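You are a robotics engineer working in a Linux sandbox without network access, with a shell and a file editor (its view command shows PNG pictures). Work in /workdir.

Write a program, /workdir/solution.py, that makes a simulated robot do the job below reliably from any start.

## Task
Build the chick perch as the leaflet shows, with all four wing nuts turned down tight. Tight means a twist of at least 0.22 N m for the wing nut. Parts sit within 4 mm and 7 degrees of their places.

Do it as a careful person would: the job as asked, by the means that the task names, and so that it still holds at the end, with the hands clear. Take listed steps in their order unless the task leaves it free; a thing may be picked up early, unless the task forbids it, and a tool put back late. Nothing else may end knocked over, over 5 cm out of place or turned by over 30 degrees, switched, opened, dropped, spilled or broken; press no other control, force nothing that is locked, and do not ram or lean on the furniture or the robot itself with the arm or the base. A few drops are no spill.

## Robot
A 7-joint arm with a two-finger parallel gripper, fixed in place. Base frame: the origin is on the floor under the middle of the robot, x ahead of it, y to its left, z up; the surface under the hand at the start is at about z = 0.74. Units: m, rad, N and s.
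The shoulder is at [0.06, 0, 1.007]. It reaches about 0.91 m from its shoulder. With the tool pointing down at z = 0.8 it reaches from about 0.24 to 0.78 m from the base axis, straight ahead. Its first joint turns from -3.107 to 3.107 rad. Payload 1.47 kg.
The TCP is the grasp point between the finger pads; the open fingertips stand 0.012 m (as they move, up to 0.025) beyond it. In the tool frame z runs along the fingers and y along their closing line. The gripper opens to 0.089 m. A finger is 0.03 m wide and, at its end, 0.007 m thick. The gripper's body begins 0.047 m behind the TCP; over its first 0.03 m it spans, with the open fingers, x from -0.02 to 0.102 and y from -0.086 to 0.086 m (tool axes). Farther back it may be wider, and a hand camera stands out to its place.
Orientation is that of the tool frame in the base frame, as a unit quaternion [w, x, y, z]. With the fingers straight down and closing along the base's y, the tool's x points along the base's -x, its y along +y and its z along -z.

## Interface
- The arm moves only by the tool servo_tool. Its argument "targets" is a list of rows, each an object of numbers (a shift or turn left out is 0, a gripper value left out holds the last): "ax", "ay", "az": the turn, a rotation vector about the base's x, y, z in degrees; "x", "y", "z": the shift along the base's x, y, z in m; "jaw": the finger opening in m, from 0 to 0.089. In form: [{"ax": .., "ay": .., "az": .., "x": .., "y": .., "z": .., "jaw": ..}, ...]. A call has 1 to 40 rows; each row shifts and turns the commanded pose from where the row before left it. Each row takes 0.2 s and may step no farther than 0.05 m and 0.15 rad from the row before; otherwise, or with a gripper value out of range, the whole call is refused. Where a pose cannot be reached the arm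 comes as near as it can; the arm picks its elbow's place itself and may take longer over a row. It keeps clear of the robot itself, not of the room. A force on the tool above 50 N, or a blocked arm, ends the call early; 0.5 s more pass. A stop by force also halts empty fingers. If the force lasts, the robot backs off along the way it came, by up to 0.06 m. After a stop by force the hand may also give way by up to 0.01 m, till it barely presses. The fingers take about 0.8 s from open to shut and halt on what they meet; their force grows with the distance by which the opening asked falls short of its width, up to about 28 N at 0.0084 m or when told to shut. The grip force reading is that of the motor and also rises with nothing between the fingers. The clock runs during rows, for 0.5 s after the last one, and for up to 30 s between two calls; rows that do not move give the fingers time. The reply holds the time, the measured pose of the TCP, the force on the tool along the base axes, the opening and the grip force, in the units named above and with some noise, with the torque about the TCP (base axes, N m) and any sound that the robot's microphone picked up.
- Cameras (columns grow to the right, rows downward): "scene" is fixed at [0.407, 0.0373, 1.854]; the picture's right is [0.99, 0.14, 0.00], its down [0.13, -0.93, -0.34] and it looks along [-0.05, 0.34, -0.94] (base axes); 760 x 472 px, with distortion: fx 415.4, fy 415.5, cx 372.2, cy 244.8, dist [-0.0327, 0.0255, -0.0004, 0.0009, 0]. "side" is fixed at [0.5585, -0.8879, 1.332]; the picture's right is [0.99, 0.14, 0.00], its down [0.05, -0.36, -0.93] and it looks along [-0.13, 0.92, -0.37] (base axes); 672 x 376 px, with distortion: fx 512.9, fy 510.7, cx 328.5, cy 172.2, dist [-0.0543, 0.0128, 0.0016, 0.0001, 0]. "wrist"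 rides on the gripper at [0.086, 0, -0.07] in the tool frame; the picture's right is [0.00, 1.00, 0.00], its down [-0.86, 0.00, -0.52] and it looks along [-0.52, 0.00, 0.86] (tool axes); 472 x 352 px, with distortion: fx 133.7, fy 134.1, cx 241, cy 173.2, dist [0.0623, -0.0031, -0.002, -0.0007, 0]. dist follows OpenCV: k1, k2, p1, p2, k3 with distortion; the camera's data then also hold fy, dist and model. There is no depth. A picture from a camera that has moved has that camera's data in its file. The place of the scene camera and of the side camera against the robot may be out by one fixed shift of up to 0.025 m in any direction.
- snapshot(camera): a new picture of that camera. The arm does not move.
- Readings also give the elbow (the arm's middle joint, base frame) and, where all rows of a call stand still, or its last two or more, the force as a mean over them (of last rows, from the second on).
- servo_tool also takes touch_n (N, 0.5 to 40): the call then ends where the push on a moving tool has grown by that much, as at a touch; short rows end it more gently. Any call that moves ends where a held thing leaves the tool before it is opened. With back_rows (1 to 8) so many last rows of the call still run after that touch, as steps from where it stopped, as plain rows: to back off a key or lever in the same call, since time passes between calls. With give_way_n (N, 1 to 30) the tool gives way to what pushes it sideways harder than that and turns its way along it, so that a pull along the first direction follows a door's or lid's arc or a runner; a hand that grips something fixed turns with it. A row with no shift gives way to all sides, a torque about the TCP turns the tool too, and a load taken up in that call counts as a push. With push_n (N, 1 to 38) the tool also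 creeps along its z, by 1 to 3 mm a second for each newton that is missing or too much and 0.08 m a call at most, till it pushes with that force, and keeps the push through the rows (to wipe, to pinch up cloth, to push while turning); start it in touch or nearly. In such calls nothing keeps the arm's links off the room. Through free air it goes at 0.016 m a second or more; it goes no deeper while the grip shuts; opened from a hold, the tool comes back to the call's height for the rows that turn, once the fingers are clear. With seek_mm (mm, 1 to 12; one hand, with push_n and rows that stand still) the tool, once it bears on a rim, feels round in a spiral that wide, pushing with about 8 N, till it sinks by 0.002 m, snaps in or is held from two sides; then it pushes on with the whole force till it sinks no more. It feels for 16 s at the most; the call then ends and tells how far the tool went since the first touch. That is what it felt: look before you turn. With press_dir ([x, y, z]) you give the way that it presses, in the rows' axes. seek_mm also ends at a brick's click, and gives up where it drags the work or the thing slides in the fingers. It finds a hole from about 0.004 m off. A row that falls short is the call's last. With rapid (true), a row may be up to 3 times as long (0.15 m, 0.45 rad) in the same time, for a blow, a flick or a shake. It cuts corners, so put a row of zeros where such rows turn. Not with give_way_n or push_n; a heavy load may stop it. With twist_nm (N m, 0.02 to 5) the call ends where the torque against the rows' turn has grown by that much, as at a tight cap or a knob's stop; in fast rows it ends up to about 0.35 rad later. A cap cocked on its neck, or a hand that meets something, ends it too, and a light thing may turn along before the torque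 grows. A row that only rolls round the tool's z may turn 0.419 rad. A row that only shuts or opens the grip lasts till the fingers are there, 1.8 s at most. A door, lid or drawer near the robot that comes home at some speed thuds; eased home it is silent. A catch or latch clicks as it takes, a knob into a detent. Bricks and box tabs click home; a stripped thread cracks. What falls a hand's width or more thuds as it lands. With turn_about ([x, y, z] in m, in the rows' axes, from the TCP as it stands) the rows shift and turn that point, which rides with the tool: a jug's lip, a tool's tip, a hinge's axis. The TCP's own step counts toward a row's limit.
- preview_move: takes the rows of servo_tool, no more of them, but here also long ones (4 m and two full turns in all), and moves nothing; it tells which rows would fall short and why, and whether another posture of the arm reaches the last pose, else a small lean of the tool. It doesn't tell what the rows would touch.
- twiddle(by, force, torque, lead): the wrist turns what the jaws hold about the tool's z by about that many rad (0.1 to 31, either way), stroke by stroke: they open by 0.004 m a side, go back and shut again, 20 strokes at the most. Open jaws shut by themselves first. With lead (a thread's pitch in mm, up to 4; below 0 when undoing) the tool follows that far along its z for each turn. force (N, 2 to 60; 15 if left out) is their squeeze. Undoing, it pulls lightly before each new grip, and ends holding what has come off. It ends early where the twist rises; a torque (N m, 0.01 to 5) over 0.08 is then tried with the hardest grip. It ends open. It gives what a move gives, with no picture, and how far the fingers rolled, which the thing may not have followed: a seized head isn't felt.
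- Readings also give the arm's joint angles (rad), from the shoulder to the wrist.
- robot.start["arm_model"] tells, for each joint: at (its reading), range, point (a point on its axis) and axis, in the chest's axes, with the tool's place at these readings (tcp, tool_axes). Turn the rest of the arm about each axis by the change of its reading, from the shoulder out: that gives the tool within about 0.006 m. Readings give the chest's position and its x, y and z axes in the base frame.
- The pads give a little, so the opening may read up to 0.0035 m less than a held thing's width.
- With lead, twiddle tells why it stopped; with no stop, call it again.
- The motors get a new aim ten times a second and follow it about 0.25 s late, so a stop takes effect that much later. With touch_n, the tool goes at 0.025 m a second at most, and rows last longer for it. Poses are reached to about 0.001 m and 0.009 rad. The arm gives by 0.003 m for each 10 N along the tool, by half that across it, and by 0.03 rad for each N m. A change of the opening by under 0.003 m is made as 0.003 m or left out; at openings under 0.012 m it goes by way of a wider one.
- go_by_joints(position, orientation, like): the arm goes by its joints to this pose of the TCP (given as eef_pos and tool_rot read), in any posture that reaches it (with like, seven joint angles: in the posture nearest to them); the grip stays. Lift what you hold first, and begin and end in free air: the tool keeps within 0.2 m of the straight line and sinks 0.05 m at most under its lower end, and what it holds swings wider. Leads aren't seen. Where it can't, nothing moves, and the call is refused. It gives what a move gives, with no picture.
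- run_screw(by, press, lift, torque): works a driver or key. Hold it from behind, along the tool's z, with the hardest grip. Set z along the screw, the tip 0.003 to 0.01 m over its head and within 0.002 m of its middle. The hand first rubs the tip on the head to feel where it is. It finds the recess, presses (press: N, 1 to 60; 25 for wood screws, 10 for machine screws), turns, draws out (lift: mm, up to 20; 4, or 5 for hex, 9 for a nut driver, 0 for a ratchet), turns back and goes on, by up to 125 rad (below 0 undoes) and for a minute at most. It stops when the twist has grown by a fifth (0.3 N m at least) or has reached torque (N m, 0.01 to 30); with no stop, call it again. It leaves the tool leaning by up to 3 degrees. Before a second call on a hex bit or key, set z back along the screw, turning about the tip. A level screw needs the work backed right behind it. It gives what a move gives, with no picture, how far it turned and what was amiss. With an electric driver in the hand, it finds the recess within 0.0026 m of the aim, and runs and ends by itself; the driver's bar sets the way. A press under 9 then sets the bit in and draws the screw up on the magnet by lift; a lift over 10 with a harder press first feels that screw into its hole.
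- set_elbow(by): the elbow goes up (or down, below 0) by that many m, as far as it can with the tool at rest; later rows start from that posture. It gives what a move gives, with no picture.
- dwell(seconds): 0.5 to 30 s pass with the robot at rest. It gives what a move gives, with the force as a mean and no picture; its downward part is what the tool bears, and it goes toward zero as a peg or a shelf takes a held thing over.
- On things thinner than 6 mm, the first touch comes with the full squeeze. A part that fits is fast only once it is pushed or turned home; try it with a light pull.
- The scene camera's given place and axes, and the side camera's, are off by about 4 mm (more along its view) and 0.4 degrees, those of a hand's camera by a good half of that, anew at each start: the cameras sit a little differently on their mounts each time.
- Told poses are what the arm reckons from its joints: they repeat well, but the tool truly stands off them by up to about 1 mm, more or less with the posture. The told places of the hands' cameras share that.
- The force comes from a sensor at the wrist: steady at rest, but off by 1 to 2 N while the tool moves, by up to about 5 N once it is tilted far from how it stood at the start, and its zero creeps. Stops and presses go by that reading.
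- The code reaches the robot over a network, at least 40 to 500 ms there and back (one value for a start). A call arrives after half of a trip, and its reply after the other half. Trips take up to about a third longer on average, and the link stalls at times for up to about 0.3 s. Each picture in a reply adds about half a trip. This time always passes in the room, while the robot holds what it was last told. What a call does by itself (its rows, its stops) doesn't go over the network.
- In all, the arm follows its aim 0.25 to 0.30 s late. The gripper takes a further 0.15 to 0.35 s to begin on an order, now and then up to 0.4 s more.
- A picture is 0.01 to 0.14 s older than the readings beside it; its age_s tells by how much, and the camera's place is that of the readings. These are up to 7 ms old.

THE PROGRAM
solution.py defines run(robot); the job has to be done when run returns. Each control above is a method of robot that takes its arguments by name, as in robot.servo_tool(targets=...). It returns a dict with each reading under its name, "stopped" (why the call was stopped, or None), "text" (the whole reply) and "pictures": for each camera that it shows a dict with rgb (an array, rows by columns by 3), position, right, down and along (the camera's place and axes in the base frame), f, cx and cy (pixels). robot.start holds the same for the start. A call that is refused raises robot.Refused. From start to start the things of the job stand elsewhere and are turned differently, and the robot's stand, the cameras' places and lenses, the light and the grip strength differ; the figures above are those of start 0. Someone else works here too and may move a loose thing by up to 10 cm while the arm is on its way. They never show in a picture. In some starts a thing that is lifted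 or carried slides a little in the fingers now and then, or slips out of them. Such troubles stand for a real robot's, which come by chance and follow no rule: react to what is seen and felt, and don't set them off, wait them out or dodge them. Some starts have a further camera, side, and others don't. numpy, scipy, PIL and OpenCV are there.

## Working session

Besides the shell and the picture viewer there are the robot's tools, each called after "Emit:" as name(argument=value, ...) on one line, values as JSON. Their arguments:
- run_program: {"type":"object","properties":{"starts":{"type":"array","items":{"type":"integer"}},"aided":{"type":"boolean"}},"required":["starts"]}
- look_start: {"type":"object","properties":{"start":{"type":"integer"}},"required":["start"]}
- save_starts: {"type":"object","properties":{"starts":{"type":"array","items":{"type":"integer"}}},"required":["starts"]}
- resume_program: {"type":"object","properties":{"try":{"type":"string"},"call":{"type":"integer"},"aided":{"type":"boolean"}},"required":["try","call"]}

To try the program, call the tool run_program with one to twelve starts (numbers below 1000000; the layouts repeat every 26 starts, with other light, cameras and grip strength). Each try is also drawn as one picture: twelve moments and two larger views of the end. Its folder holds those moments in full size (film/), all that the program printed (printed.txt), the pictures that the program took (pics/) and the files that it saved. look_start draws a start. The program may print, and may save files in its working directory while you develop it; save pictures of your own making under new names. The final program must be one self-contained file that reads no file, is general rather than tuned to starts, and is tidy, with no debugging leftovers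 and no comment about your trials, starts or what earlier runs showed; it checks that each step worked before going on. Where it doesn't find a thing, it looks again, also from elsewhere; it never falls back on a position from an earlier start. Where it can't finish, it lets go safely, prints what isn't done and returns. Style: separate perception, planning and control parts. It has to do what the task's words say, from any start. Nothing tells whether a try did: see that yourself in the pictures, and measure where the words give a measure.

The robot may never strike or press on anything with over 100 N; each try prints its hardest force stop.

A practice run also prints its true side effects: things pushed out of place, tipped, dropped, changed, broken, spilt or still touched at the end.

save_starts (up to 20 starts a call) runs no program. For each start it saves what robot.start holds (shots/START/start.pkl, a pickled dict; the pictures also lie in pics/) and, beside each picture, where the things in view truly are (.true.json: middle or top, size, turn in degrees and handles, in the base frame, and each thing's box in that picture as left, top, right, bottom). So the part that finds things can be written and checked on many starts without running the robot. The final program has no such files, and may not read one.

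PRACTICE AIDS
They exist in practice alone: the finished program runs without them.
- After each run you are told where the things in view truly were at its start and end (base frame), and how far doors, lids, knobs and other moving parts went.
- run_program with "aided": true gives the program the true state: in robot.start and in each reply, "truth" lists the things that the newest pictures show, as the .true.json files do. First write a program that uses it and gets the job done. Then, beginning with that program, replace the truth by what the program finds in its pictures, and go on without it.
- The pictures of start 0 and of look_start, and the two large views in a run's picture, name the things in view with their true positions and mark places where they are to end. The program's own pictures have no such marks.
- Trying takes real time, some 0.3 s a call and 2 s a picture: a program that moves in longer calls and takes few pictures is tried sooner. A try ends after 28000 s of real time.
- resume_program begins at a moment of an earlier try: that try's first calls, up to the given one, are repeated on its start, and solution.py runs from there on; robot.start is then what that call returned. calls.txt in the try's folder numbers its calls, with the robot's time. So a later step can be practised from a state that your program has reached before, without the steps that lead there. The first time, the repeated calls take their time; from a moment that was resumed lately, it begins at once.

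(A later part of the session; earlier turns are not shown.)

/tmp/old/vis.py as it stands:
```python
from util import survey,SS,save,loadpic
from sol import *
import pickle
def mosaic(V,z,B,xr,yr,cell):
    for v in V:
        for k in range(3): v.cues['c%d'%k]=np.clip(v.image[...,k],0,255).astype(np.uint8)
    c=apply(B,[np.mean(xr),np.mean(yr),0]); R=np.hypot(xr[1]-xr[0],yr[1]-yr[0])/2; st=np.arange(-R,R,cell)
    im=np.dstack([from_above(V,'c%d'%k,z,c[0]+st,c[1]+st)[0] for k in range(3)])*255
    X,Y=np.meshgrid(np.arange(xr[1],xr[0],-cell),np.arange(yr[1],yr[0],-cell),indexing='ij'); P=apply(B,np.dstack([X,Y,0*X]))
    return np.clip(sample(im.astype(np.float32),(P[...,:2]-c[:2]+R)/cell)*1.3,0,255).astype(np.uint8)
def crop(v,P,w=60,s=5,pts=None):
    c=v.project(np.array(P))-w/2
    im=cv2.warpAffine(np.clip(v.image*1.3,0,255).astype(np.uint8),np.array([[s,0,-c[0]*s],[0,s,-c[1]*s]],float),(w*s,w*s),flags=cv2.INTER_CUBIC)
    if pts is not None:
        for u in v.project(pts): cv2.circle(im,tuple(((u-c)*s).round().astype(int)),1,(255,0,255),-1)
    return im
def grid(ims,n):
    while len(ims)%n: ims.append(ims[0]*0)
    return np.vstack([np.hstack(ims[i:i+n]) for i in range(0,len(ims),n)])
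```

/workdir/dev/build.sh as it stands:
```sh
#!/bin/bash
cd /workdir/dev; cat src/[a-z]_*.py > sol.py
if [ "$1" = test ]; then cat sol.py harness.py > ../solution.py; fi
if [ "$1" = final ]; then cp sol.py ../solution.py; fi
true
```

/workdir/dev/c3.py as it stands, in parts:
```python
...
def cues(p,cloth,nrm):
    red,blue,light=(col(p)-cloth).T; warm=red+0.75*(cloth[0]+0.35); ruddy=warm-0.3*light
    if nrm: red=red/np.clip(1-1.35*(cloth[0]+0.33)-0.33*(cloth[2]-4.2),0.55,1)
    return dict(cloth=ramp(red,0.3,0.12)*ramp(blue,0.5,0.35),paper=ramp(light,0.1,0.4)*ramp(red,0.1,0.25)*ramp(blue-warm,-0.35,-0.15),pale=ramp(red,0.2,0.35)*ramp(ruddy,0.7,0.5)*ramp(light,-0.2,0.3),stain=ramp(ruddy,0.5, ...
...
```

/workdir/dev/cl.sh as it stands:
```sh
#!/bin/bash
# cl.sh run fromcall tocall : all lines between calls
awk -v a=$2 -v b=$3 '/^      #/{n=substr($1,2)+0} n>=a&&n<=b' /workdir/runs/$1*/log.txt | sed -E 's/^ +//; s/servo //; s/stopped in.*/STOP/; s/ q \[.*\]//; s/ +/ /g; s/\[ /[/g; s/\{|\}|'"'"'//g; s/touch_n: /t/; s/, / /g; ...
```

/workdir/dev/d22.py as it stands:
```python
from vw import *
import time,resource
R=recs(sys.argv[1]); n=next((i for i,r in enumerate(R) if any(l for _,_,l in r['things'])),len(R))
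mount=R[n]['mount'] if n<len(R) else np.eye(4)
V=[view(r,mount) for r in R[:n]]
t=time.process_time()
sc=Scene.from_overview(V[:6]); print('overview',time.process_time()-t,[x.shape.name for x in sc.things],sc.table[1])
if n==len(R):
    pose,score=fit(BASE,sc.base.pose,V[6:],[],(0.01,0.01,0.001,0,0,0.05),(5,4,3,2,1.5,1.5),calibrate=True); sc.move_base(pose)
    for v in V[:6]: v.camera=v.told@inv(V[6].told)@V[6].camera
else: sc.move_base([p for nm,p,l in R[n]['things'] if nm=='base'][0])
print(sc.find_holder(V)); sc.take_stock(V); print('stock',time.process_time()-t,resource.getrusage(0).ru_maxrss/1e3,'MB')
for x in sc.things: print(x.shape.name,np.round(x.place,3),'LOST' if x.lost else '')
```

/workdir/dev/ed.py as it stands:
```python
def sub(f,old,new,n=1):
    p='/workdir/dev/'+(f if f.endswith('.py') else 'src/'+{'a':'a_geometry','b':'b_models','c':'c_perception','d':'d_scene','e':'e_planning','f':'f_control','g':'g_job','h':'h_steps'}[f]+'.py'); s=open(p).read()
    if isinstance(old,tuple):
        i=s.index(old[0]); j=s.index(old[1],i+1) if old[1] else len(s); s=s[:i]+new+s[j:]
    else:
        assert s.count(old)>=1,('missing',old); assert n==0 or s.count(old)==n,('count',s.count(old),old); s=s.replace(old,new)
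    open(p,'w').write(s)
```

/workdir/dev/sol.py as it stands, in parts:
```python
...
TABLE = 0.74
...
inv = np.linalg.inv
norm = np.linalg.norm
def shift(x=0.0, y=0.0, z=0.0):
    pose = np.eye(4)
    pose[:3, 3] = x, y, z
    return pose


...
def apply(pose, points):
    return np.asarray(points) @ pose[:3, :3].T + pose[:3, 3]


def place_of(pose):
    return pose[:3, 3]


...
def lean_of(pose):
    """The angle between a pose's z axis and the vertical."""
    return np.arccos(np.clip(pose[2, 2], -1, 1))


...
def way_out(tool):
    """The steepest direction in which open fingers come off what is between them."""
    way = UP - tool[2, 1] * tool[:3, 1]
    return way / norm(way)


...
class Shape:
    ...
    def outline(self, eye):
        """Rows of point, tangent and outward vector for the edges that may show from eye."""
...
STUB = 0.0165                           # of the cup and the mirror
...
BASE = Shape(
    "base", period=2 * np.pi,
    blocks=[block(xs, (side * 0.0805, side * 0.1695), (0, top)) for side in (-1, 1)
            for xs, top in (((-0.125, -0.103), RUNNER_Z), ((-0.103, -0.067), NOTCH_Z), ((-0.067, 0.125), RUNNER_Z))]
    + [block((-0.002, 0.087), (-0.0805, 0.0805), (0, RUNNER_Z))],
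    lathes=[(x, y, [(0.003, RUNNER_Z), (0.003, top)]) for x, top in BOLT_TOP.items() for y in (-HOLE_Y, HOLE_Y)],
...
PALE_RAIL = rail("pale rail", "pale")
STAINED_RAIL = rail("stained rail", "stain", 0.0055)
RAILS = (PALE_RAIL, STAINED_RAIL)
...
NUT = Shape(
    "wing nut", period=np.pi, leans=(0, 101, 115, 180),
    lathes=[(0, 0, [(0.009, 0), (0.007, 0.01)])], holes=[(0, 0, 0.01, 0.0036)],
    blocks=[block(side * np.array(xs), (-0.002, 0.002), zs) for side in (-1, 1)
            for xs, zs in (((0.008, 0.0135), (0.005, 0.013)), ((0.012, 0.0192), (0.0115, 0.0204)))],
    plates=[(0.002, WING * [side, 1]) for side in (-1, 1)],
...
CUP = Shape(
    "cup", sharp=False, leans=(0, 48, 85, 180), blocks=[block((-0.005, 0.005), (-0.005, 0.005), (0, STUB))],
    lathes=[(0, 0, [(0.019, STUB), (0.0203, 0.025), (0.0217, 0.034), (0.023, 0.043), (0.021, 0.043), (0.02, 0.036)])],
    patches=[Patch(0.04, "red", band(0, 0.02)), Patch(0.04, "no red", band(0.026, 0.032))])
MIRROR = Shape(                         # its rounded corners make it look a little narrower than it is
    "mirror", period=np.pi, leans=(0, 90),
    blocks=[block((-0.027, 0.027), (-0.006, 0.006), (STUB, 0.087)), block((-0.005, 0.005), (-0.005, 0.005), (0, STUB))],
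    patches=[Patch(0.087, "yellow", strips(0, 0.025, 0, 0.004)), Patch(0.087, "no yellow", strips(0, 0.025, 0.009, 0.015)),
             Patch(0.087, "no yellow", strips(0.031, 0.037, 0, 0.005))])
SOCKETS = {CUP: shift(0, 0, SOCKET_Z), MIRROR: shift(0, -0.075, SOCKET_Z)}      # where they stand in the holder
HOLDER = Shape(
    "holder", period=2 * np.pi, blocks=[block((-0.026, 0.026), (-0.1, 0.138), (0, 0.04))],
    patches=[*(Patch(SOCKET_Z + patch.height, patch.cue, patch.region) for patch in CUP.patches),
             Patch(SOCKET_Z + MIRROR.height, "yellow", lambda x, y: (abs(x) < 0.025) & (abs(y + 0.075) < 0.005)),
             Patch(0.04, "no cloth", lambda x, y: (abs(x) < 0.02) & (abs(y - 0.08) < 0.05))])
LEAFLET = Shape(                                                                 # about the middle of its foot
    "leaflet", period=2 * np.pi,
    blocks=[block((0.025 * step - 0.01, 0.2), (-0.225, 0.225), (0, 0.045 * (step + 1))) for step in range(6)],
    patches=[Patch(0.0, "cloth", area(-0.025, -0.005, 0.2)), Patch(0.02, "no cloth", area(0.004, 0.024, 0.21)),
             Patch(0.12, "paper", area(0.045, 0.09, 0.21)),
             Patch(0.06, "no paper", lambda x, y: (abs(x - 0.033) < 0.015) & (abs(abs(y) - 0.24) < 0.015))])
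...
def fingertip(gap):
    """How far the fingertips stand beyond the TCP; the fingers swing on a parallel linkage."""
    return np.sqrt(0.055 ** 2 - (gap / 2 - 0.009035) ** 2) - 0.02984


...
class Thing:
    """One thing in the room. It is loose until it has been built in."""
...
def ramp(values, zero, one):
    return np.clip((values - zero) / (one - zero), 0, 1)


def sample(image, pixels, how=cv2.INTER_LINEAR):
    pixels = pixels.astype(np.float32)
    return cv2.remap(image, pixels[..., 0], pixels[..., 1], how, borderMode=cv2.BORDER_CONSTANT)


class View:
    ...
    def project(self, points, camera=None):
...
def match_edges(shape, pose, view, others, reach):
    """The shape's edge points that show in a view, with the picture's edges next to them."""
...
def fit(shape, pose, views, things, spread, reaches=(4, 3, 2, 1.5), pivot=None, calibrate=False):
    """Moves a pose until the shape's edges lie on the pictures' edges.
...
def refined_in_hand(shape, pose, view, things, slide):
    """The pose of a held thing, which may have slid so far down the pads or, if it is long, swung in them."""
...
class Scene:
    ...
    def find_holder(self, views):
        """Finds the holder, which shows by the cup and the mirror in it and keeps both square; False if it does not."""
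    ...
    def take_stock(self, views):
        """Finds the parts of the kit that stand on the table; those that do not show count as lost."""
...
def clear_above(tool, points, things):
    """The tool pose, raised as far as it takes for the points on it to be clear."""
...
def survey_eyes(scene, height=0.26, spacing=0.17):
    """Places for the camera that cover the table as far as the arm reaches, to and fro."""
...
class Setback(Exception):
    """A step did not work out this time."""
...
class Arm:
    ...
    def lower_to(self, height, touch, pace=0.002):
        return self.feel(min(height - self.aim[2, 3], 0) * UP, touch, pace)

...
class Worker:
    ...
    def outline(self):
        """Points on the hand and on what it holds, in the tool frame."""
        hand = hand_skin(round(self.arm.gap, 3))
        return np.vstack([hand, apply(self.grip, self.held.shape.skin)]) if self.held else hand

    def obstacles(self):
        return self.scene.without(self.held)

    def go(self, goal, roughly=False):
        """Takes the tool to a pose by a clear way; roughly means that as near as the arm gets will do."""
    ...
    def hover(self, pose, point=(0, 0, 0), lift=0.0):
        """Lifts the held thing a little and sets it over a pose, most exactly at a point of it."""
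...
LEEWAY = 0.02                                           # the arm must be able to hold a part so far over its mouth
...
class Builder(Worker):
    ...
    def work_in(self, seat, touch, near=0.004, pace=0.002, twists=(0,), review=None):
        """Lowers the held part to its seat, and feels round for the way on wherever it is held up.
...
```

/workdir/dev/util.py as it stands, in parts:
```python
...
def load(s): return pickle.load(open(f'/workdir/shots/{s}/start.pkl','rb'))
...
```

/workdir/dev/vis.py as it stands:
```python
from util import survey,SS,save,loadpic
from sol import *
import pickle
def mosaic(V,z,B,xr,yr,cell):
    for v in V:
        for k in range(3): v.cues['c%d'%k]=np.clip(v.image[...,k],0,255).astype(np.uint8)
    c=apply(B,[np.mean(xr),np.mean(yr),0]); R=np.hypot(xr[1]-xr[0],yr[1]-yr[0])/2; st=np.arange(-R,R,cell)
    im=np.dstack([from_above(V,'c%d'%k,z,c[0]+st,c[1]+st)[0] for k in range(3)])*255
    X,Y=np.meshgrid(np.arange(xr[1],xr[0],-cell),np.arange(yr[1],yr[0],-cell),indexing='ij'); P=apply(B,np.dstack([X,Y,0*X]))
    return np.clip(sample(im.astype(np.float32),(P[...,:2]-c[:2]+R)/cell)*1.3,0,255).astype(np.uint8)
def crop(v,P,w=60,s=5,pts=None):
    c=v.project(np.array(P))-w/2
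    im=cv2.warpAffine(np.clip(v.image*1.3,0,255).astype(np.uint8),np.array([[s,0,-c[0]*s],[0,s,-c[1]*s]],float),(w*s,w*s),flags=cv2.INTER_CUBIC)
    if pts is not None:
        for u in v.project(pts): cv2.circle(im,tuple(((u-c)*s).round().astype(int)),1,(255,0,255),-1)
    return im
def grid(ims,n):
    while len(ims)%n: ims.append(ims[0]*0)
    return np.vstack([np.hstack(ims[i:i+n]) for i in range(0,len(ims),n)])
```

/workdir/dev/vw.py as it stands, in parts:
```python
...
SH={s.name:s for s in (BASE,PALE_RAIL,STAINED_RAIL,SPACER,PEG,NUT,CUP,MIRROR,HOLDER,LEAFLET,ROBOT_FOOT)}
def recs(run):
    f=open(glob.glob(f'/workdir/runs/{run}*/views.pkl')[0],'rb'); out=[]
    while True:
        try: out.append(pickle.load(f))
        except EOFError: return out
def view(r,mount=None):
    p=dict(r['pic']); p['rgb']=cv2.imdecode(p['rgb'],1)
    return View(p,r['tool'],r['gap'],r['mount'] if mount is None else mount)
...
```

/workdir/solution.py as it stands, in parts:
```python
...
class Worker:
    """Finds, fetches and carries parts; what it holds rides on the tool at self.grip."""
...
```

```bash
cd /workdir/dev; python3 - <<'E'
from ed import sub
sub('d','''               CUP: 0.4, MIRROR: 0.5}''','''               CUP: 0.4, MIRROR: 0.3, HOLDER: 0.12}''')
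sub('d','''    return {BASE: 0.005, LEAFLET: 0.007, PALE_RAIL: 0.003, STAINED_RAIL: 0.003, NUT: 0.0015}.get(shape, 0.002)''',
'''    return {BASE: 0.005, LEAFLET: 0.007, NUT: 0.0015}.get(shape, 0.003 if shape in (*RAILS, HOLDER) else 0.002)''')
sub('d','if shape in (CUP, MIRROR) else (TABLE,)','if shape in SOCKETS else (TABLE,)')
sub('g','''        scene.take_stock(views + close)
''','''        if not scene.find_holder(views + close):
            raise Setback("the cup and the mirror are not to be seen")
        scene.take_stock(views + close)
''')
sub('g','survey_eyes(scene)]','survey_eyes(scene, next(self.survey_heights))]')
sub('g','''        self.held, self.grip, self.width = None, None, None
''','''        self.held, self.grip, self.width = None, None, None
        self.survey_heights = cycle((0.26, 0.32, 0.23))
''')
sub('e','def survey_eyes(scene, height=0.26, spacing=0.17)','def survey_eyes(scene, height, spacing=0.17)')
sub('a','import product, tee','import cycle, product, tee')
E
./build.sh; OMP_NUM_THREADS=1 python3 d22.py 038_start230 | paste - - - 
cat > d26.py <<'E'
from vw import *
import os
N={'spacer': 'round spacer', 'peg': 'wooden peg', 'cup': 'treat cup', 'mirror': 'small mirror'}
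out=[]
for d in sorted(glob.glob('/workdir/runs/0[23]*')):
    run=os.path.basename(d)
    if int(run[:3])<24 or not os.path.exists(d+'/views.pkl'): continue
    R=recs(run)
    for i,r in enumerate(R):
        if not r['held'] or not r['truth']: continue
        sh=SH[r['held'][0]]; pose=r['tool']@r['held'][1]; c=apply(pose,sh.middle)
        ts=[t for t in r['truth'] if t['name']==N.get(sh.name,sh.name)]
        if not ts: continue
        t=min(ts,key=lambda t:norm(np.array(t['centre'])-c)); e=np.array(t['centre'])-c
        if norm(e)>0.04: continue
        out.append(dict(run=run,i=i,r=r,e=e,t=t,first=not R[i-1]['held']))
pickle.dump(out,open('held.pkl','wb'))
for n in SH:
    z=np.array([-o['e'][2]*1e3 for o in out if o['r']['held'][0]==n and o['first']])
    if len(z): print(n,len(z),'slid >2.5mm:',np.sort(z[z>2.5]).round().astype(int).tolist())
E
OMP_NUM_THREADS=1 python3 d26.py
```

```text
overview 2.6955752669999997 ['robot', 'base', 'leaflet'] [0.35609214 0.61816571]	True	stock 29.694662666 532.604 MB
robot [0.06 0.   0.74] 	base [0.259 0.47  0.74 ] 	leaflet [0.277 0.789 0.74 ] 
cup [0.577 0.294 0.762] 	mirror [0.631 0.24  0.763] 	holder [0.577 0.293 0.74 ] 
pale rail [0.074 0.601 0.74 ] 	stained rail [0.023 0.68  0.74 ] 	stained rail [-0.046  0.764  0.741] 
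spacer [0.496 0.226 0.74 ] 	spacer [0.63  0.426 0.74 ] 	spacer [0.147 0.348 0.74 ] 
spacer [0.433 0.191 0.74 ] 	spacer [0.203 0.296 0.74 ] 	spacer [0.475 0.326 0.74 ] 
peg [0.489 0.47  0.74 ] 	peg [0.424 0.072 0.74 ] 	wing nut [0.706 0.241 0.74 ] 
wing nut [0.317 0.187 0.74 ] 	wing nut [0.529 0.41  0.741] 	wing nut [0.549 0.154 0.74 ] 
pale rail 48 slid >2.5mm: [4, 5, 6, 7]
stained rail 90 slid >2.5mm: [3, 4, 4, 5, 5, 6]
spacer 283 slid >2.5mm: []
peg 118 slid >2.5mm: [3]
wing nut 206 slid >2.5mm: [3, 4]
cup 71 slid >2.5mm: [6, 20]
mirror 40 slid >2.5mm: [3, 4, 6, 12, 19]
```

```bash
cd /workdir/dev; cat > d27.py <<'E'
from vw import *
H=pickle.load(open('held.pkl','rb'))
for o in H:
    r=o['r']; sh=SH[r['held'][0]]
    if sh.name not in sys.argv[1:] or not o['first']: continue
    v=view(r); pose=r['tool']@r['held'][1]; things=[Thing(SH[n],p) for n,p,l in r['things'] if not l]
    pads=v.tool@shift(z=fingertip(v.gap)-0.008); pads[:3,2]=way_out(v.tool); pads[:3,0]=np.cross(pads[:3,1],pads[:3,2])
    sp={**dict.fromkeys(RAILS,(0.001,0.0004,.003,0.005,0.03,0.005)),MIRROR:(0.0005,0.0002,.003,0,0.015,0)}.get(sh,(0.0005,0.0002,.003,0,0,0))
    S=[fit(sh,shift(*-d*way_out(v.tool))@pose,[v],things,sp,(5,3,2,1.5),pivot=pads) for d in (0,0.007,0.014,0.021)]
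    err=[(apply(s.pose,sh.middle)-o['t']['centre'])[2]*1e3 for s in S]
    if abs(o['e'][2])>0.0025 or np.argmax([s.score for s in S])>0 and abs(err[np.argmax([s.score for s in S])])>2.5 or abs(err[0])>2.5:
        print(o['run'][:3],o['run'][9:],o['i'],sh.name,'slid %.0f gap %.1f:'%(-o['e'][2]*1e3,r['gap']*1e3),'  '.join('%.2f/%+.0f'%(s.score,e) for s,e in zip(S,err)))
E
OMP_NUM_THREADS=1 python3 d27.py cup mirror "pale rail" "stained rail"
```

```text
024 132 121 mirror slid -0 gap 12.0: 0.90/-0  0.91/-5  0.69/-14  0.63/-21
024 134 36 pale rail slid 6 gap 34.0: 0.83/+0  0.83/-0  0.83/-1  0.82/-1
024 138 87 stained rail slid 5 gap 33.9: 0.58/+1  0.60/+0  0.39/-4  0.24/-8
026 133 35 pale rail slid 5 gap 33.8: 0.87/+0  0.88/-0  0.88/-1  0.86/-1
026 156 204 stained rail slid 4 gap 33.9: 0.57/+1  0.63/-1  0.39/-5  0.15/-9
026 156 249 mirror slid 3 gap 12.2: 0.87/-1  0.86/-3  0.64/-11  0.59/-18
027 160 112 stained rail slid -3 gap 33.9: 0.67/-0  0.46/-6  0.33/-9  0.17/-16
027 161 232 stained rail slid 6 gap 34.0: 0.74/+1  0.74/+1  0.73/-1  0.26/-8
028 165 103 stained rail slid 0 gap 34.0: 0.80/-2  0.81/-4  0.73/-6  0.47/-12
028 165 163 cup slid 1 gap 45.6: 0.48/+0  0.92/-5  0.94/-6  0.52/-18
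028 167 84 stained rail slid -1 gap 34.0: 0.82/-3  0.77/-4  0.44/-10  0.57/-9
028 169 243 cup slid 6 gap 42.4: 0.45/+1  0.49/+0  0.42/-0  0.09/-16
028 169 267 cup slid 20 gap 39.6: 0.01/+20  0.04/+13  0.34/+2  0.35/-0
030 167 78 stained rail slid -2 gap 34.0: 0.55/-2  0.57/-3  0.53/-5  0.13/-12
030 169 38 pale rail slid 7 gap 34.0: 0.82/-1  0.83/-1  0.82/-1  0.79/-2
030 169 165 mirror slid -1 gap 12.0: 0.91/-1  0.93/-7  0.70/-15  0.62/-21
030 182 53 pale rail slid 4 gap 34.6: 0.88/-1  0.89/-1  0.88/-1  0.43/-11
030 198 86 stained rail slid 5 gap 34.1: 0.66/+2  0.65/+1  0.45/-4  0.36/-6
032 168 38 mirror slid 4 gap 12.0: 0.26/+3  0.23/+0  0.13/-10  0.14/-17
033 196 128 mirror slid -0 gap 12.1: 0.49/-1  0.56/-6  0.42/-14  0.37/-21
033 211 129 mirror slid 0 gap 11.8: 0.90/+1  0.92/-5  0.71/-14  0.60/-20
033 212 134 cup slid -6 gap 44.0: 0.48/+0  0.10/-13  0.08/-21  0.16/-25
033 213 132 mirror slid 6 gap 12.0: 0.52/+6  0.63/-0  0.54/-8  0.46/-15
033 223 171 mirror slid 12 gap 12.0: 0.85/+12  0.83/+7  0.88/-1  0.91/-10
033 233 88 stained rail slid 4 gap 34.0: 0.66/+1  0.66/+1  0.67/+0  0.19/-8
038 223 96 stained rail slid 3 gap 34.0: 0.61/-0  0.65/-1  0.61/-2  0.30/-9
038 228 162 mirror slid 19 gap 12.0: 0.39/+19  0.45/+12  0.56/+1  0.58/-0
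```

```bash
cd /workdir/dev; cat > d28.py <<'E'
from vw import *
H=pickle.load(open('held.pkl','rb'))
def sunk(shape,pose,view,most=0.024):
    down=-way_out(view.tool)
    def worth(slide):
        match=match_edges(shape,shift(*slide*down)@pose,view,[],1.5)
        if not match: return 0.0
        points,edges,normals,contrast=match
        miss,lower=(((view.project(points+step*down)-edges)*normals).sum(1) for step in (0,0.001))
        weights=(lower-miss)**2
        return weights@(ramp(contrast,0,K)*ramp(abs(miss),1.2,0.4))/weights.sum()-PEN*abs(slide)
    return max(np.arange(0,most,0.002),key=worth)
for K,PEN in ((0.3,8),(0.5,8),(0.3,15)):
  res={}
  for o in H:
    r=o['r']; sh=SH[r['held'][0]]
    if sh.name not in sys.argv[1:] or not o['first']: continue
    v=view(r); pose=r['tool']@r['held'][1]
    d=sunk(sh,pose,v)
    a=refined_in_hand(sh,pose,v,[],0.003); b=refined_in_hand(sh,shift(*-d*way_out(v.tool))@pose,v,[],0.003)
    ea,eb=((apply(p,sh.middle)-o['t']['centre'])[2]*1e3 for p in (a,b))
    res.setdefault(sh.name,[]).append((ea,eb))
    if max(abs(ea),abs(eb))>3: print('  ',o['run'][:3],o['run'][9:],sh.name,'slid %.0f scan %.0f err %.1f -> %.1f'%(-o['e'][2]*1e3,d*1e3,ea,eb))
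  print(K,PEN,{k:np.sqrt(np.mean(np.square(v),0)).round(1).tolist() for k,v in res.items()})
E
OMP_NUM_THREADS=1 python3 d28.py cup mirror "pale rail" "stained rail" > o1.txt & OMP_NUM_THREADS=1 python3 d28.py spacer peg "wing nut" > o2.txt; wait; cat o1.txt; grep -v "^  " o2.txt
```

```text
   026 156 stained rail slid -1 scan 8 err -1.7 -> -5.1
   028 169 cup slid 20 scan 20 err 19.6 -> 0.6
   030 182 stained rail slid -1 scan 8 err -0.8 -> -7.3
   030 183 mirror slid -1 scan 8 err 0.3 -> -8.6
   030 198 stained rail slid -0 scan 8 err 0.0 -> -7.6
   033 196 mirror slid -0 scan 4 err -1.1 -> -4.3
   033 212 cup slid -6 scan 16 err 0.0 -> -22.1
   033 213 mirror slid 6 scan 6 err 5.9 -> 0.1
   033 223 mirror slid 12 scan 12 err 11.9 -> -0.5
   033 223 mirror slid -0 scan 4 err 1.7 -> -4.3
   033 229 mirror slid -1 scan 8 err -0.3 -> -9.2
   038 217 stained rail slid 0 scan 6 err 1.8 -> -6.5
   038 225 mirror slid -1 scan 4 err 0.9 -> -4.2
   038 226 mirror slid -0 scan 4 err 2.0 -> -3.9
   038 228 mirror slid 19 scan 0 err 19.3 -> 19.3
0.3 8 {'pale rail': [0.9, 1.0], 'stained rail': [0.9, 1.7], 'cup': [2.5, 2.7], 'mirror': [3.8, 4.0]}
   026 156 stained rail slid -1 scan 8 err -1.7 -> -5.1
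   028 169 cup slid 20 scan 0 err 19.6 -> 19.6
   030 183 mirror slid -1 scan 8 err 0.3 -> -8.6
   030 198 stained rail slid -0 scan 8 err 0.0 -> -7.6
   033 196 mirror slid -0 scan 4 err -1.1 -> -4.3
   033 213 mirror slid 6 scan 6 err 5.9 -> 0.1
   033 223 mirror slid 12 scan 0 err 11.9 -> 11.9
   033 223 mirror slid -0 scan 4 err 1.7 -> -4.3
   038 217 stained rail slid 0 scan 6 err 1.8 -> -6.5
   038 226 mirror slid -0 scan 4 err 2.0 -> -3.9
   038 228 mirror slid 19 scan 0 err 19.3 -> 19.3
0.5 8 {'pale rail': [0.9, 1.0], 'stained rail': [0.9, 1.5], 'cup': [2.5, 2.5], 'mirror': [3.8, 4.1]}
   028 169 cup slid 20 scan 0 err 19.6 -> 19.6
   030 198 stained rail slid -0 scan 8 err 0.0 -> -7.6
   033 196 mirror slid -0 scan 4 err -1.1 -> -4.3
   033 213 mirror slid 6 scan 6 err 5.9 -> 0.1
   033 223 mirror slid 12 scan 0 err 11.9 -> 11.9
   033 223 mirror slid -0 scan 4 err 1.7 -> -4.3
   038 217 stained rail slid 0 scan 6 err 1.8 -> -6.5
   038 226 mirror slid -0 scan 4 err 2.0 -> -3.9
   038 228 mirror slid 19 scan 0 err 19.3 -> 19.3
0.3 15 {'pale rail': [0.9, 1.0], 'stained rail': [0.9, 1.4], 'cup': [2.5, 2.5], 'mirror': [3.8, 3.9]}
0.3 8 {'peg': [1.0, 4.2], 'spacer': [0.9, 1.7], 'wing nut': [1.4, 3.9]}
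0.5 8 {'peg': [1.0, 3.4], 'spacer': [0.9, 1.4], 'wing nut': [1.4, 3.1]}
0.3 15 {'peg': [1.0, 2.6], 'spacer': [0.9, 1.2], 'wing nut': [1.4, 2.7]}
```

```bash
cd /workdir/dev; python3 - <<'E'
from vw import *
R=recs('033_start223'); print(R[171]['call'])
E
./cl.sh 033_start223 0 99999 | awk '/> plug/{n++} n>=2' | grep -v "^fit\|^view\|grasp\|spot" | awk '/> work_in/{k++; c=0} k>=1{c++; if(c<26) print k": "$0}' | cut -c1-110 | head -82
```

```text
780
1: > work_in t=1619
1: #659 2 [-0.2 0.2 0 0 ] -> [392.6 457.7 979.6] F [-0.3 0.1 -0.1] T [-0.04 -0.01 -0.02] g 0.012 
1: #660 13 [0 0 -25. 0] t4 -> [392.8 458. 973.2] F [-0.3 -0.1 0.7] T [-0.02 -0.03 -0.01] g 0.012 STOP
1: #661 18 [0 0 -17.6 0 ] t6 -> [392.9 458.1 973.2] F [-0.3 -0.1 0.7] T [-0.02 0.0 -0.01] g 0.012 STOP
1: #662 6 [-0.1 0 3. 0 ] -> [392.7 458.1 976. ] F [-0.24 -0.22 -0.12] T [-0.01 0.0 -0.01] g 0.012 
1: #663 2 [0.4 0 0 0 ] -> [392.7 458.1 976.1] F [-0.3 -0.3 -0.1] T [0.01 0.0 -0.02] g 0.012 
1: #664 11 [0 0 -20.6 0 ] t4 -> [393.1 458.4 973.4] F [-0.3 -0.1 0.6] T [-0.01 0.0 -0.01] g 0.012 STOP
1: #665 6 [-1.4 0 3. 0 ] -> [391.6 458.6 976.1] F [-0.13 -0.26 -0.36] T [0.01 0.02 -0.02] g 0.012 
1: #666 2 [0.4 0 0 0 ] -> [391.7 458.6 976.1] F [-0.1 -0.3 -0.5] T [0.02 0.03 -0.02] g 0.012 
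1: #667 11 [0 0 -20.8 0 ] t4 -> [392.4 458. 973.2] F [0.0 -0.3 0.7] T [0.0 0.03 -0.01] g 0.012 STOP
1: #668 6 [0.4 1. 3. 0 ] -> [392.1 458.2 975.8] F [-0.23 0.06 -0.2] T [-0.03 -0.01 -0.01] g 0.012 
1: #669 2 [0 0.3 0 0 ] -> [391.7 459.2 975.9] F [-0.2 0.0 0.1] T [-0.02 0.0 -0.01] g 0.012 
1: #670 2 [0.4 0 0 0 ] -> [392.5 459.7 975.8] F [-0.4 -0.2 -0.1] T [0.0 -0.01 -0.02] g 0.012 
1: #671 11 [0 0 -20.6 0 ] t4 -> [392.6 459.8 973.2] F [-0.5 -0.2 0.6] T [-0.01 -0.03 -0.01] g 0.012 STOP
1: #672 6 [0.7 -1.2 3. 0 ] -> [393.5 457.6 976. ] F [-0.4 -0.14 -0.28] T [-0.01 -0.01 -0.02] g 0.012 
1: #673 2 [0.4 0 0 0 ] -> [393.5 457.7 975.9] F [-0.4 -0.1 -0.3] T [-0.01 -0.01 -0.01] g 0.012 
1: #674 11 [0 0 -20.6 0 ] t4 -> [393.7 458.2 973.5] F [-0.5 -0.2 0.7] T [-0.01 -0.02 -0.01] g 0.012 STOP
1: #675 6 [-1.4 -1.1 3. 0 ] -> [392.8 457.3 976.1] F [-0.18 0.11 -0.43] T [-0.05 0.0 -0.01] g 0.012 
1: #676 2 [0.4 0 0 0 ] -> [392.8 457.3 976.1] F [-0.1 0.2 -0.4] T [-0.06 0.02 -0.02] g 0.012 
1: #677 11 [0 0 -20.9 0 ] t4 -> [393.1 457.5 973.1] F [-0.2 0.1 0.4] T [0.03 0.0 -0.01] g 0.012 STOP
1: #678 6 [-1.4 0 3. 0 ] -> [392.1 456.7 975.5] F [-0.33 0.08 -0.28] T [-0.03 -0.01 -0.02] g 0.012 
1: #679 2 [-0.3 0 0 0 ] -> [390.7 457.1 975.8] F [0.0 0.1 -0.1] T [-0.03 0.05 -0.01] g 0.012 
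1: #680 2 [0.4 0 0 0 ] -> [390.7 457.1 975.8] F [0.0 -0.1 0.0] T [-0.02 0.04 -0.02] g 0.012 
1: #681 2 [0.3 0 0 0 ] -> [392. 456.8 975.6] F [-0.1 0.0 -0.4] T [-0.01 0.03 -0.01] g 0.012 
1: #682 11 [0 0 -20.5 0 ] t4 -> [392.2 457.1 973.2] F [-0.3 0.0 0.6] T [-0.04 0.01 -0.01] g 0.012 STOP
2: > work_in t=1842
2: #783 2 [-0.3 0.1 0 0 ] -> [393.3 458.2 985.5] F [-1.2 -0.8 4.1] T [0.04 0.06 0.0] g 0.012 
2: #784 2 [0 0 -0.2 0 ] -> [393.4 458.2 985.5] F [-1.0 -0.7 4.1] T [0.04 0.06 0.0] g 0.012 
2: #785 2 [-0.3 -0.1 -0.2 0 ] -> [393.1 458.2 985.5] F [-0.2 -0.6 5.3] T [0.04 -0.03 0.0] g 0.012 
2: #786 2 [0 0 -0.2 0 ] -> [393.1 458.2 985.5] F [-0.2 -0.6 5.3] T [0.04 -0.03 0.0] g 0.012 
2: #787 15 [0 0 -28.1 0 ] t4 -> [392.8 458.2 985.5] F [0.0 -0.5 -0.3] T [0.01 0.07 0.01] g 0.012 STOP
2: #788 29 [0 0 -28.1 0 ] t6 -> [392.8 458. 985.5] F [0.4 -0.2 0.3] T [0.04 0.04 0.0] g 0.012 STOP
2: #789 6 [0.2 0.1 3. 0 ] -> [392.8 457.9 988.5] F [-0.23 -0.58 -0.54] T [0.06 0.02 0.0] g 0.012 
2: #790 2 [-0.2 0.1 0 0 ] -> [392.8 457.9 988.5] F [-0.2 -0.6 -0.5] T [0.07 0.02 0.0] g 0.012 
2: #791 16 [0 0 -31.1 0 ] t4 -> [392.8 457.9 985.5] F [0.2 -0.4 0.2] T [0.06 0.04 0.0] g 0.012 STOP
2: #792 6 [-0.8 -0.1 3. 0 ] -> [392.8 457.9 988.3] F [-0.03 -0.73 -0.68] T [0.09 0.06 0.0] g 0.012 
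2: #793 2 [-0.5 0 0 0 ] -> [391.7 457.6 988.4] F [-0.1 -0.9 -0.6] T [0.1 0.05 -0.01] g 0.012 
2: #794 2 [-0.2 0.1 0 0 ] -> [391.6 458.6 988.1] F [-0.1 -0.9 -0.6] T [0.1 0.03 0.0] g 0.012 
2: #795 2 [0 -0.3 0 0 ] -> [391.6 458.6 988.1] F [-0.2 -0.9 -0.6] T [0.11 0.03 0.0] g 0.012 
2: #796 16 [0 0 -31.1 0 ] t4 -> [391.8 457.7 985.5] F [0.2 -0.3 0.2] T [0.06 0.04 0.0] g 0.012 STOP
2: #797 6 [1.3 0.7 3. 0 ] -> [392.7 458.6 988.4] F [0.06 -0.67 -0.42] T [0.07 0.05 -0.01] g 0.012 
2: #798 2 [-0.2 0.1 0 0 ] -> [392.7 458.5 988.4] F [0.0 -0.7 -0.5] T [0.08 0.05 -0.01] g 0.012 
2: #799 16 [0 0 -31.1 0 ] t4 -> [393. 458.5 985.5] F [0.1 -0.6 0.4] T [0.11 0.04 0.01] g 0.012 STOP
2: #800 6 [1.3 -1.1 3. 0 ] -> [393.2 457.8 988.3] F [-0.16 -0.48 -0.67] T [0.05 0.03 -0.01] g 0.012 
2: #801 2 [-0.2 0.1 0 0 ] -> [393.1 457.8 988.3] F [-0.2 -0.5 -0.7] T [0.05 0.03 0.0] g 0.012 
2: #802 16 [0 0 -31.1 0 ] t4 -> [393.4 458. 985.6] F [-0.1 -0.5 0.3] T [0.05 0.02 0.0] g 0.012 STOP
2: #803 6 [-0.8 -1.1 3. 0 ] -> [392.8 456.6 988.5] F [-0.27 -0.59 -0.57] T [0.06 0.01 0.0] g 0.012 
2: #804 2 [-0.2 0.1 0 0 ] -> [392.8 456.6 988.5] F [-0.3 -0.6 -0.6] T [0.07 0.01 0.0] g 0.012 
2: #805 16 [0 0 -31.2 0 ] t4 -> [392.7 456.5 985.5] F [0.0 -0.3 0.4] T [0.03 0.04 -0.01] g 0.012 STOP
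2: #806 6 [-0.8 -0.1 3. 0 ] -> [391.8 456.3 988.3] F [0.21 -0.38 -0.43] T [0.03 0.09 0.0] g 0.012 
3: > work_in t=3795
3: #1701 2 [0.4 -0.5 0 0 ] -> [391.5 459. 979.6] F [0.3 -0.6 0.3] T [0.08 0.13 0.01] g 0.012 
3: #1702 14 [0 0 -27.7 0 ] t4 -> [391. 459.2 956.6] F [0.2 -0.1 1.6] T [0.07 0.17 -0.01] g 0.012 STOP
3: > let_go t=3800
3: #1703 1 [0 0 0 0] [0.023] -> [391.2 458.9 956.4] F [0.29 -0.42 1.14] T [0.05 0.15 -0.01] g 0.0228 
3: #1704 9 [-0.1 -0.1 40.4 0 ] t5 -> [391.4 458.7 997.1] F [0.5 -0.4 0.7] T [0.05 0.17 -0.01] g 0.0228 
3: > confirm mirror t=3804
3: SEAT mirror score 0.85 at [391.7 459.4 912.3] lean 0 off [-0.1 0.4 -1.8] 1 err[1.7 -0.6 -0.7] yaw0.2 tilt0
3: #1706 21 [-109. -150.5 93.5 -81. ] -> [282.6 307.6 1090.6] F [0.41 -0.61 0.82] T [0.05 0.18 -0.01] g 0.0228
```

```bash
cd /workdir/dev; cat > d29.py <<'E'
from vw import *
H=pickle.load(open('held.pkl','rb'))
def sunk(pose, view, mode):
    depths = np.arange(-0.02, 0.03, 0.0005)
    corner = apply(pose, [0.027 * np.sign(apply(inv(pose), place_of(view.camera))[0]), 0, STUB])
    px=view.project(corner - depths[:, None] * way_out(view.tool))[None]
    if mode: 
        col=sample(view.colour,px)[0]; yellow=1-ramp(norm((col-col[:10].mean(0))*[1,0.7,0.45],axis=-1),0.2,0.5)
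    else: yellow = sample(view.cues["yellow"], px)[0] / 255
    return depths[np.argmax(np.cumsum(yellow - 0.5))]
E=[]
for o in H:
    r=o['r']; sh=SH[r['held'][0]]
    if sh is not MIRROR: continue
    v=view(r); pose=r['tool']@r['held'][1]
    if lean_of(pose)>0.2: continue
    d=[sunk(pose,v,m)*1e3+o['e'][2]*1e3 for m in (0,1)]; E.append(d)
    if max(map(abs,d))>3.5 or abs(o['e'][2])>0.003: print(o['run'],o['first'],'slid %.0f'%(-o['e'][2]*1e3),np.round(d,1))
print(len(E),np.mean(E,0),np.std(E,0))
E
OMP_NUM_THREADS=1 python3 d29.py
```

```text
024_start132 True slid -0 [ 4.4 -3.6]
024_start132 False slid -1 [ 2.8 -4.7]
024_start138 True slid -0 [ 0.4 -4.6]
024_start150 True slid 0 [ 1.5 -4.5]
024_start150 False slid 1 [ 1.3 -4.2]
026_start133 True slid 0 [-1.2 -3.7]
026_start133 False slid 2 [-1.8 -6.8]
026_start143 True slid -2 [ 2.  -4.5]
026_start156 False slid 2 [ 2. -4.]
026_start157 True slid -2 [-1. -7.]
026_start157 False slid 0 [ 2.4 -4.1]
028_start164 True slid 0 [-20.2  -3.7]
028_start164 False slid 0 [-20.1  -1.6]
028_start165 True slid -0 [-19.9  -6.4]
028_start165 False slid 1 [-21.1  -0.6]
030_start167 True slid -1 [ 0.6 -5.9]
030_start169 True slid -1 [ 6.1 -1.4]
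030_start169 False slid -2 [ 5.6 -2.4]
030_start179 True slid 1 [ 0.6 -4.9]
030_start179 False slid 2 [ 0.4 -4.1]
030_start182 True slid -0 [-2.3 -5.8]
030_start182 False slid 1 [-1.5 -4.5]
030_start183 True slid -1 [-1.9 -6.9]
030_start198 True slid 0 [ 1.8 -4.2]
030_start198 False slid -1 [ 4.3 -1.7]
031_start168 True slid -0 [-0.7 -5.2]
032_start168 True slid 4 [-1.5 -5.5]
032_start168 False slid 4 [-2.7 -6.2]
033_start196 True slid -0 [ 5.6 -0.9]
033_start196 False slid -2 [ 4. -2.]
033_start210 False slid 0 [ 1.  -4.5]
033_start211 False slid -1 [ 4.3 -0.7]
033_start212 False slid 1 [1.  3.5]
033_start213 True slid 6 [ 2.  -4.5]
033_start213 False slid 5 [-1.1 -6.6]
033_start223 True slid -0 [ 2.5 -3.5]
033_start223 False slid 0 [ 1.7 -5.3]
033_start223 False slid 12 [ 1.7 -4.3]
033_start223 True slid 12 [8.5 3.5]
033_start223 False slid 10 [9.8 4.3]
033_start223 False slid 14 [12.4  4.9]
033_start223 True slid -1 [-19.4  -2.4]
033_start223 False slid 1 [-20.7  -4.2]
033_start229 True slid -1 [-0.3 -6.3]
033_start233 True slid 0 [-0.7 -5.2]
033_start233 False slid 1 [ 1.2 -3.8]
038_start215 True slid -0 [-1.1 -9.1]
038_start215 False slid 1 [-4.5 -8.5]
038_start216 True slid -0 [ 0.1 -5.4]
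038_start217 True slid -0 [-0.7 -8.2]
038_start217 False slid 1 [-0.2 -7.7]
038_start218 True slid -1 [ 2.6 -3.9]
038_start223 True slid 0 [ 2.2 -5.8]
038_start223 False slid -1 [ 2.  -5.5]
038_start225 True slid -1 [-2.9 -5.9]
038_start225 False slid 1 [-4.1 -2.1]
038_start226 True slid -0 [-2.9 -9.9]
038_start228 True slid 19 [ 2.3 -9.2]
038_start228 False slid 18 [-37.8  -7.3]
038_start228 True slid 1 [-2.  -7.5]
038_start228 False slid 1 [-0.9 -5.9]
038_start232 True slid 0 [-1.7 -9.2]
038_start232 False slid 1 [-0.3 -7.3]
80 [-0.98457745 -3.84082745] [7.53245664 3.05493698]
```

```bash
cd /workdir/dev; python3 - <<'E'
from ed import sub
sub('h','''            self.go(clear_above(shift(*-back * tool[:2, 0]) @ tool, self.outline(), self.obstacles()) if back else tool)
''','''            if back:
                self.go(clear_above(shift(*-back * tool[:2, 0]) @ tool, self.outline(), self.obstacles()))
            else:                       # gently, as the part may have slid down in the fingers
                self.go(shift(z=LEEWAY - rise) @ tool)
                arm.lower_to(tool[2, 3], 3, 0.004)
''')
sub('h',('    def work_in(','            arm.lower_to(floor - 0.003, touch, pace)'),'''    def work_in(self, seat, touch, near=0.004, pace=0.002, twists=(0,), review=None, wall=np.inf):
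        """Lowers the held part to its seat, and feels round for the way on wherever it is held up.

        review, if given, is called at each such touch. A sideways push of wall tells that the part is in
        after all, and only seems held up because it has slid down in the fingers.
        """
        arm = self.arm
        aim, least, lift, unloaded = seat, np.inf, 0.0, arm.force
        while True:
            floor = (seat @ inv(self.grip))[2, 3]
            self.hover(aim, lift=lift)
            enclosed = lift and norm((arm.force - unloaded)[:2]) > wall
''')
sub('h','''            if left <= near:
''','''            if left <= near or enclosed:
''')
sub('h','touch, near, twists=twists)','touch, near, twists=twists, wall=3)')
E
cat mkres.py; grep -n -A3 "> plug" /workdir/runs/038_start216/log.txt | cut -c1-150; grep -B3 -A6 "> plug" /workdir/runs/038_start216/log.txt | grep view
```

```text
# mkres.py RUN CALL STEP : test build that goes on from a recorded state
from d9 import *
run,call,step=sys.argv[1],int(sys.argv[2]),int(sys.argv[3])
sc,R,r=state(run,call,''); assert r['call']==call, r['call']
code=open('sol.py').read()+open('harness.py').read()+f'''
_T={[(n,p.tolist(),l) for n,p,l in r['things']]!r}
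_b3=Builder.__init__
def _b4(self, robot):
    _b3(self, robot); SH={{s.name:s for s in (BASE,PALE_RAIL,STAINED_RAIL,SPACER,PEG,NUT,CUP,MIRROR,HOLDER,LEAFLET,ROBOT_FOOT)}}
    sc=self.scene; sc.things=[Thing(SH[n],np.array(p),l) for n,p,l in _T]; sc.base=[t for t in sc.things if t.shape is BASE][0]
    sc.table=(np.array({sc.table[0].tolist()!r}),np.array({sc.table[1].tolist()!r})); self.arm.mount=np.array({r['mount'].tolist()!r})
    for t in sc.things:
        if t.loose and lean_of(t.pose)>0.3: t.lose()
Builder.__init__=_b4
_st=Builder.steps
Builder.steps=lambda self: list(_st(self))[{step}:]
'''
open('/workdir/solution.py','w').write(code)
print([(n,l,round(lean_of(p)/DEG)) for n,p,l in r['things'] if l], list(Builder.steps(type('X',(Builder,),{'__init__':lambda s:None})()))[step][0])
838:  > plug cup    t=1167
839-  > fetch cup   t=1167
840-    grasp cost 0.0 open 61 lean 0
841-  > locate cup t=1167
--
875:  > plug mirror    t=1206
876-  > fetch mirror   t=1206
877-    grasp cost 0.1 open 28 lean 0
878-  > locate mirror t=1206
    view 124 #471
    view 129 #489
    view 130 #492
```

```bash
cd /workdir/dev; ./build.sh; sed -n '874,886p' /workdir/runs/038_start216/log.txt | cut -c1-120; OMP_NUM_THREADS=1 python3 mkres.py 038_start216 492 17; cat >> /workdir/solution.py <<'E'
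_cl=Worker.clasp
def _cl2(self, thing, grasp, goal):
    return _cl(self, thing, grasp, shift(z=0.013) @ goal) if not _S.get('once') and not _S.update(once=1) else _cl(self, thing, grasp, goal)
Worker.clasp=_cl2
refined_in_hand=lambda shape,pose,*a: pose
E
```

```text
    SEAT cup score 0.69 at [361.9 363.3 846. ] lean 0 off [-0.8  0.7 -0.8] 1 err[-1.1  0.3  0. ] yaw0.0 tilt0
  > plug mirror    t=1206
  > fetch mirror   t=1206
    grasp cost 0.1 open 28 lean 0
  > locate mirror t=1206
      #490 servo 1 [0. 0. 0. 0.] [0.089]  -> [362.7 363.4 902.5] F [-0.57, 0.11, 0.6] T [-0.01, -0.08, 0.0] g 0.0888 q [
      #491 servo 22 [ 330.2 -237.7  -14.7  -77. ]   -> [692.9 125.8 886.8] F [-0.42, -0.08, 0.86] T [0.0, 0.02, 0.01] g 
    view 130 #492
    fit mirror 1 score 0.94 moved [-0.5 -0.1 -0. ] [-0.  -0.   3.6] err[-0.2 -0.7  0.3] yaw0.1 tilt0
    spot mirror [0.91]
    grasp cost 0.1 open 28 lean 0
  > take mirror   t=1213
      #493 servo 1 [0. 0. 0. 0.] [0.028]  -> [692.9 125.8 886.9] F [-0.48, -0.1, 1.07] T [0.01, 0.03, 0.02] g 0.0276 q [
[('mirror', True, 0)] put the mirror in the rear rail
```

Emit:
resume_program(try="038_start216", call=492, aided=true)

```text
start 216: the program ran to its end; ended at 1317 s after 69 calls; force stops 0; side effects: none; picture: runs/039_start216/film.png
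truly, at the start (base frame, m): pale rail middle [0.212, 0.531, 0.749], turned 49.0 degrees; stained rail middle [0.118, 0.583, 0.749], turned 55.0 degrees; stained rail middle [0.018, 0.651, 0.749], turned 41.0 degrees; round spacer middle [0.653, 0.094, 0.762], turned -97.0 degrees; round spacer middle [0.651, 0.435, 0.762], turned 118.0 degrees; round spacer middle [0.841, 0.239, 0.762], turned 19.0 degrees; round spacer middle [0.641, -0.074, 0.762], turned -88.0 degrees; round spacer middle [0.484, 0.042, 0.762], turned -134.0 degrees; round spacer middle [0.496, 0.127, 0.762], turned -25.0 degrees; wooden peg middle [0.554, 0.095, 0.767], turned 169.0 degrees; wooden peg middle [0.618, 0.194, 0.767], turned -12.0 degrees; treat cup middle [0.682, 0.187, 0.784], turned -45.0 degrees; small mirror middle [0.735, 0.134, 0.806], turned 45.0 degrees; wing nut middle [0.577, 0.426, 0.75], turned -118.0 degrees; wing nut middle [0.283, 0.217, 0.75], turned -20.0 degrees; wing nut middle [0.721, 0.038, 0.75], turned 176.0 degrees
truly, at the end (base frame, m): pale rail middle [0.303, 0.303, 0.779], turned 135.0 degrees; stained rail middle [0.363, 0.363, 0.832], turned 135.0 degrees; stained rail middle [0.424, 0.423, 0.877], turned 135.0 degrees; round spacer middle [0.275, 0.452, 0.8], turned -23.0 degrees; round spacer middle [0.512, 0.335, 0.845], turned 117.0 degrees; round spacer middle [0.335, 0.512, 0.845], turned 69.0 degrees; round spacer middle [0.452, 0.274, 0.8], turned -73.0 degrees; round spacer middle [0.336, 0.512, 0.8], turned -77.0 degrees; round spacer middle [0.513, 0.335, 0.8], turned -19.0 degrees; wooden peg middle [0.392, 0.214, 0.779], turned -178.0 degrees; wooden peg middle [0.215, 0.392, 0.779], turned -165.0 degrees; treat cup middle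 [0.363, 0.363, 0.846], turned 45.0 degrees; small mirror middle [0.423, 0.423, 0.913], turned -45.0 degrees; wing nut middle [0.275, 0.452, 0.852], turned 1.0 degrees; wing nut middle [0.512, 0.334, 0.897], turned 160.0 degrees; wing nut middle [0.451, 0.274, 0.852], turned -19.0 degrees
The chick perch is built.
cpu 1 s, views 5, calls 69
```

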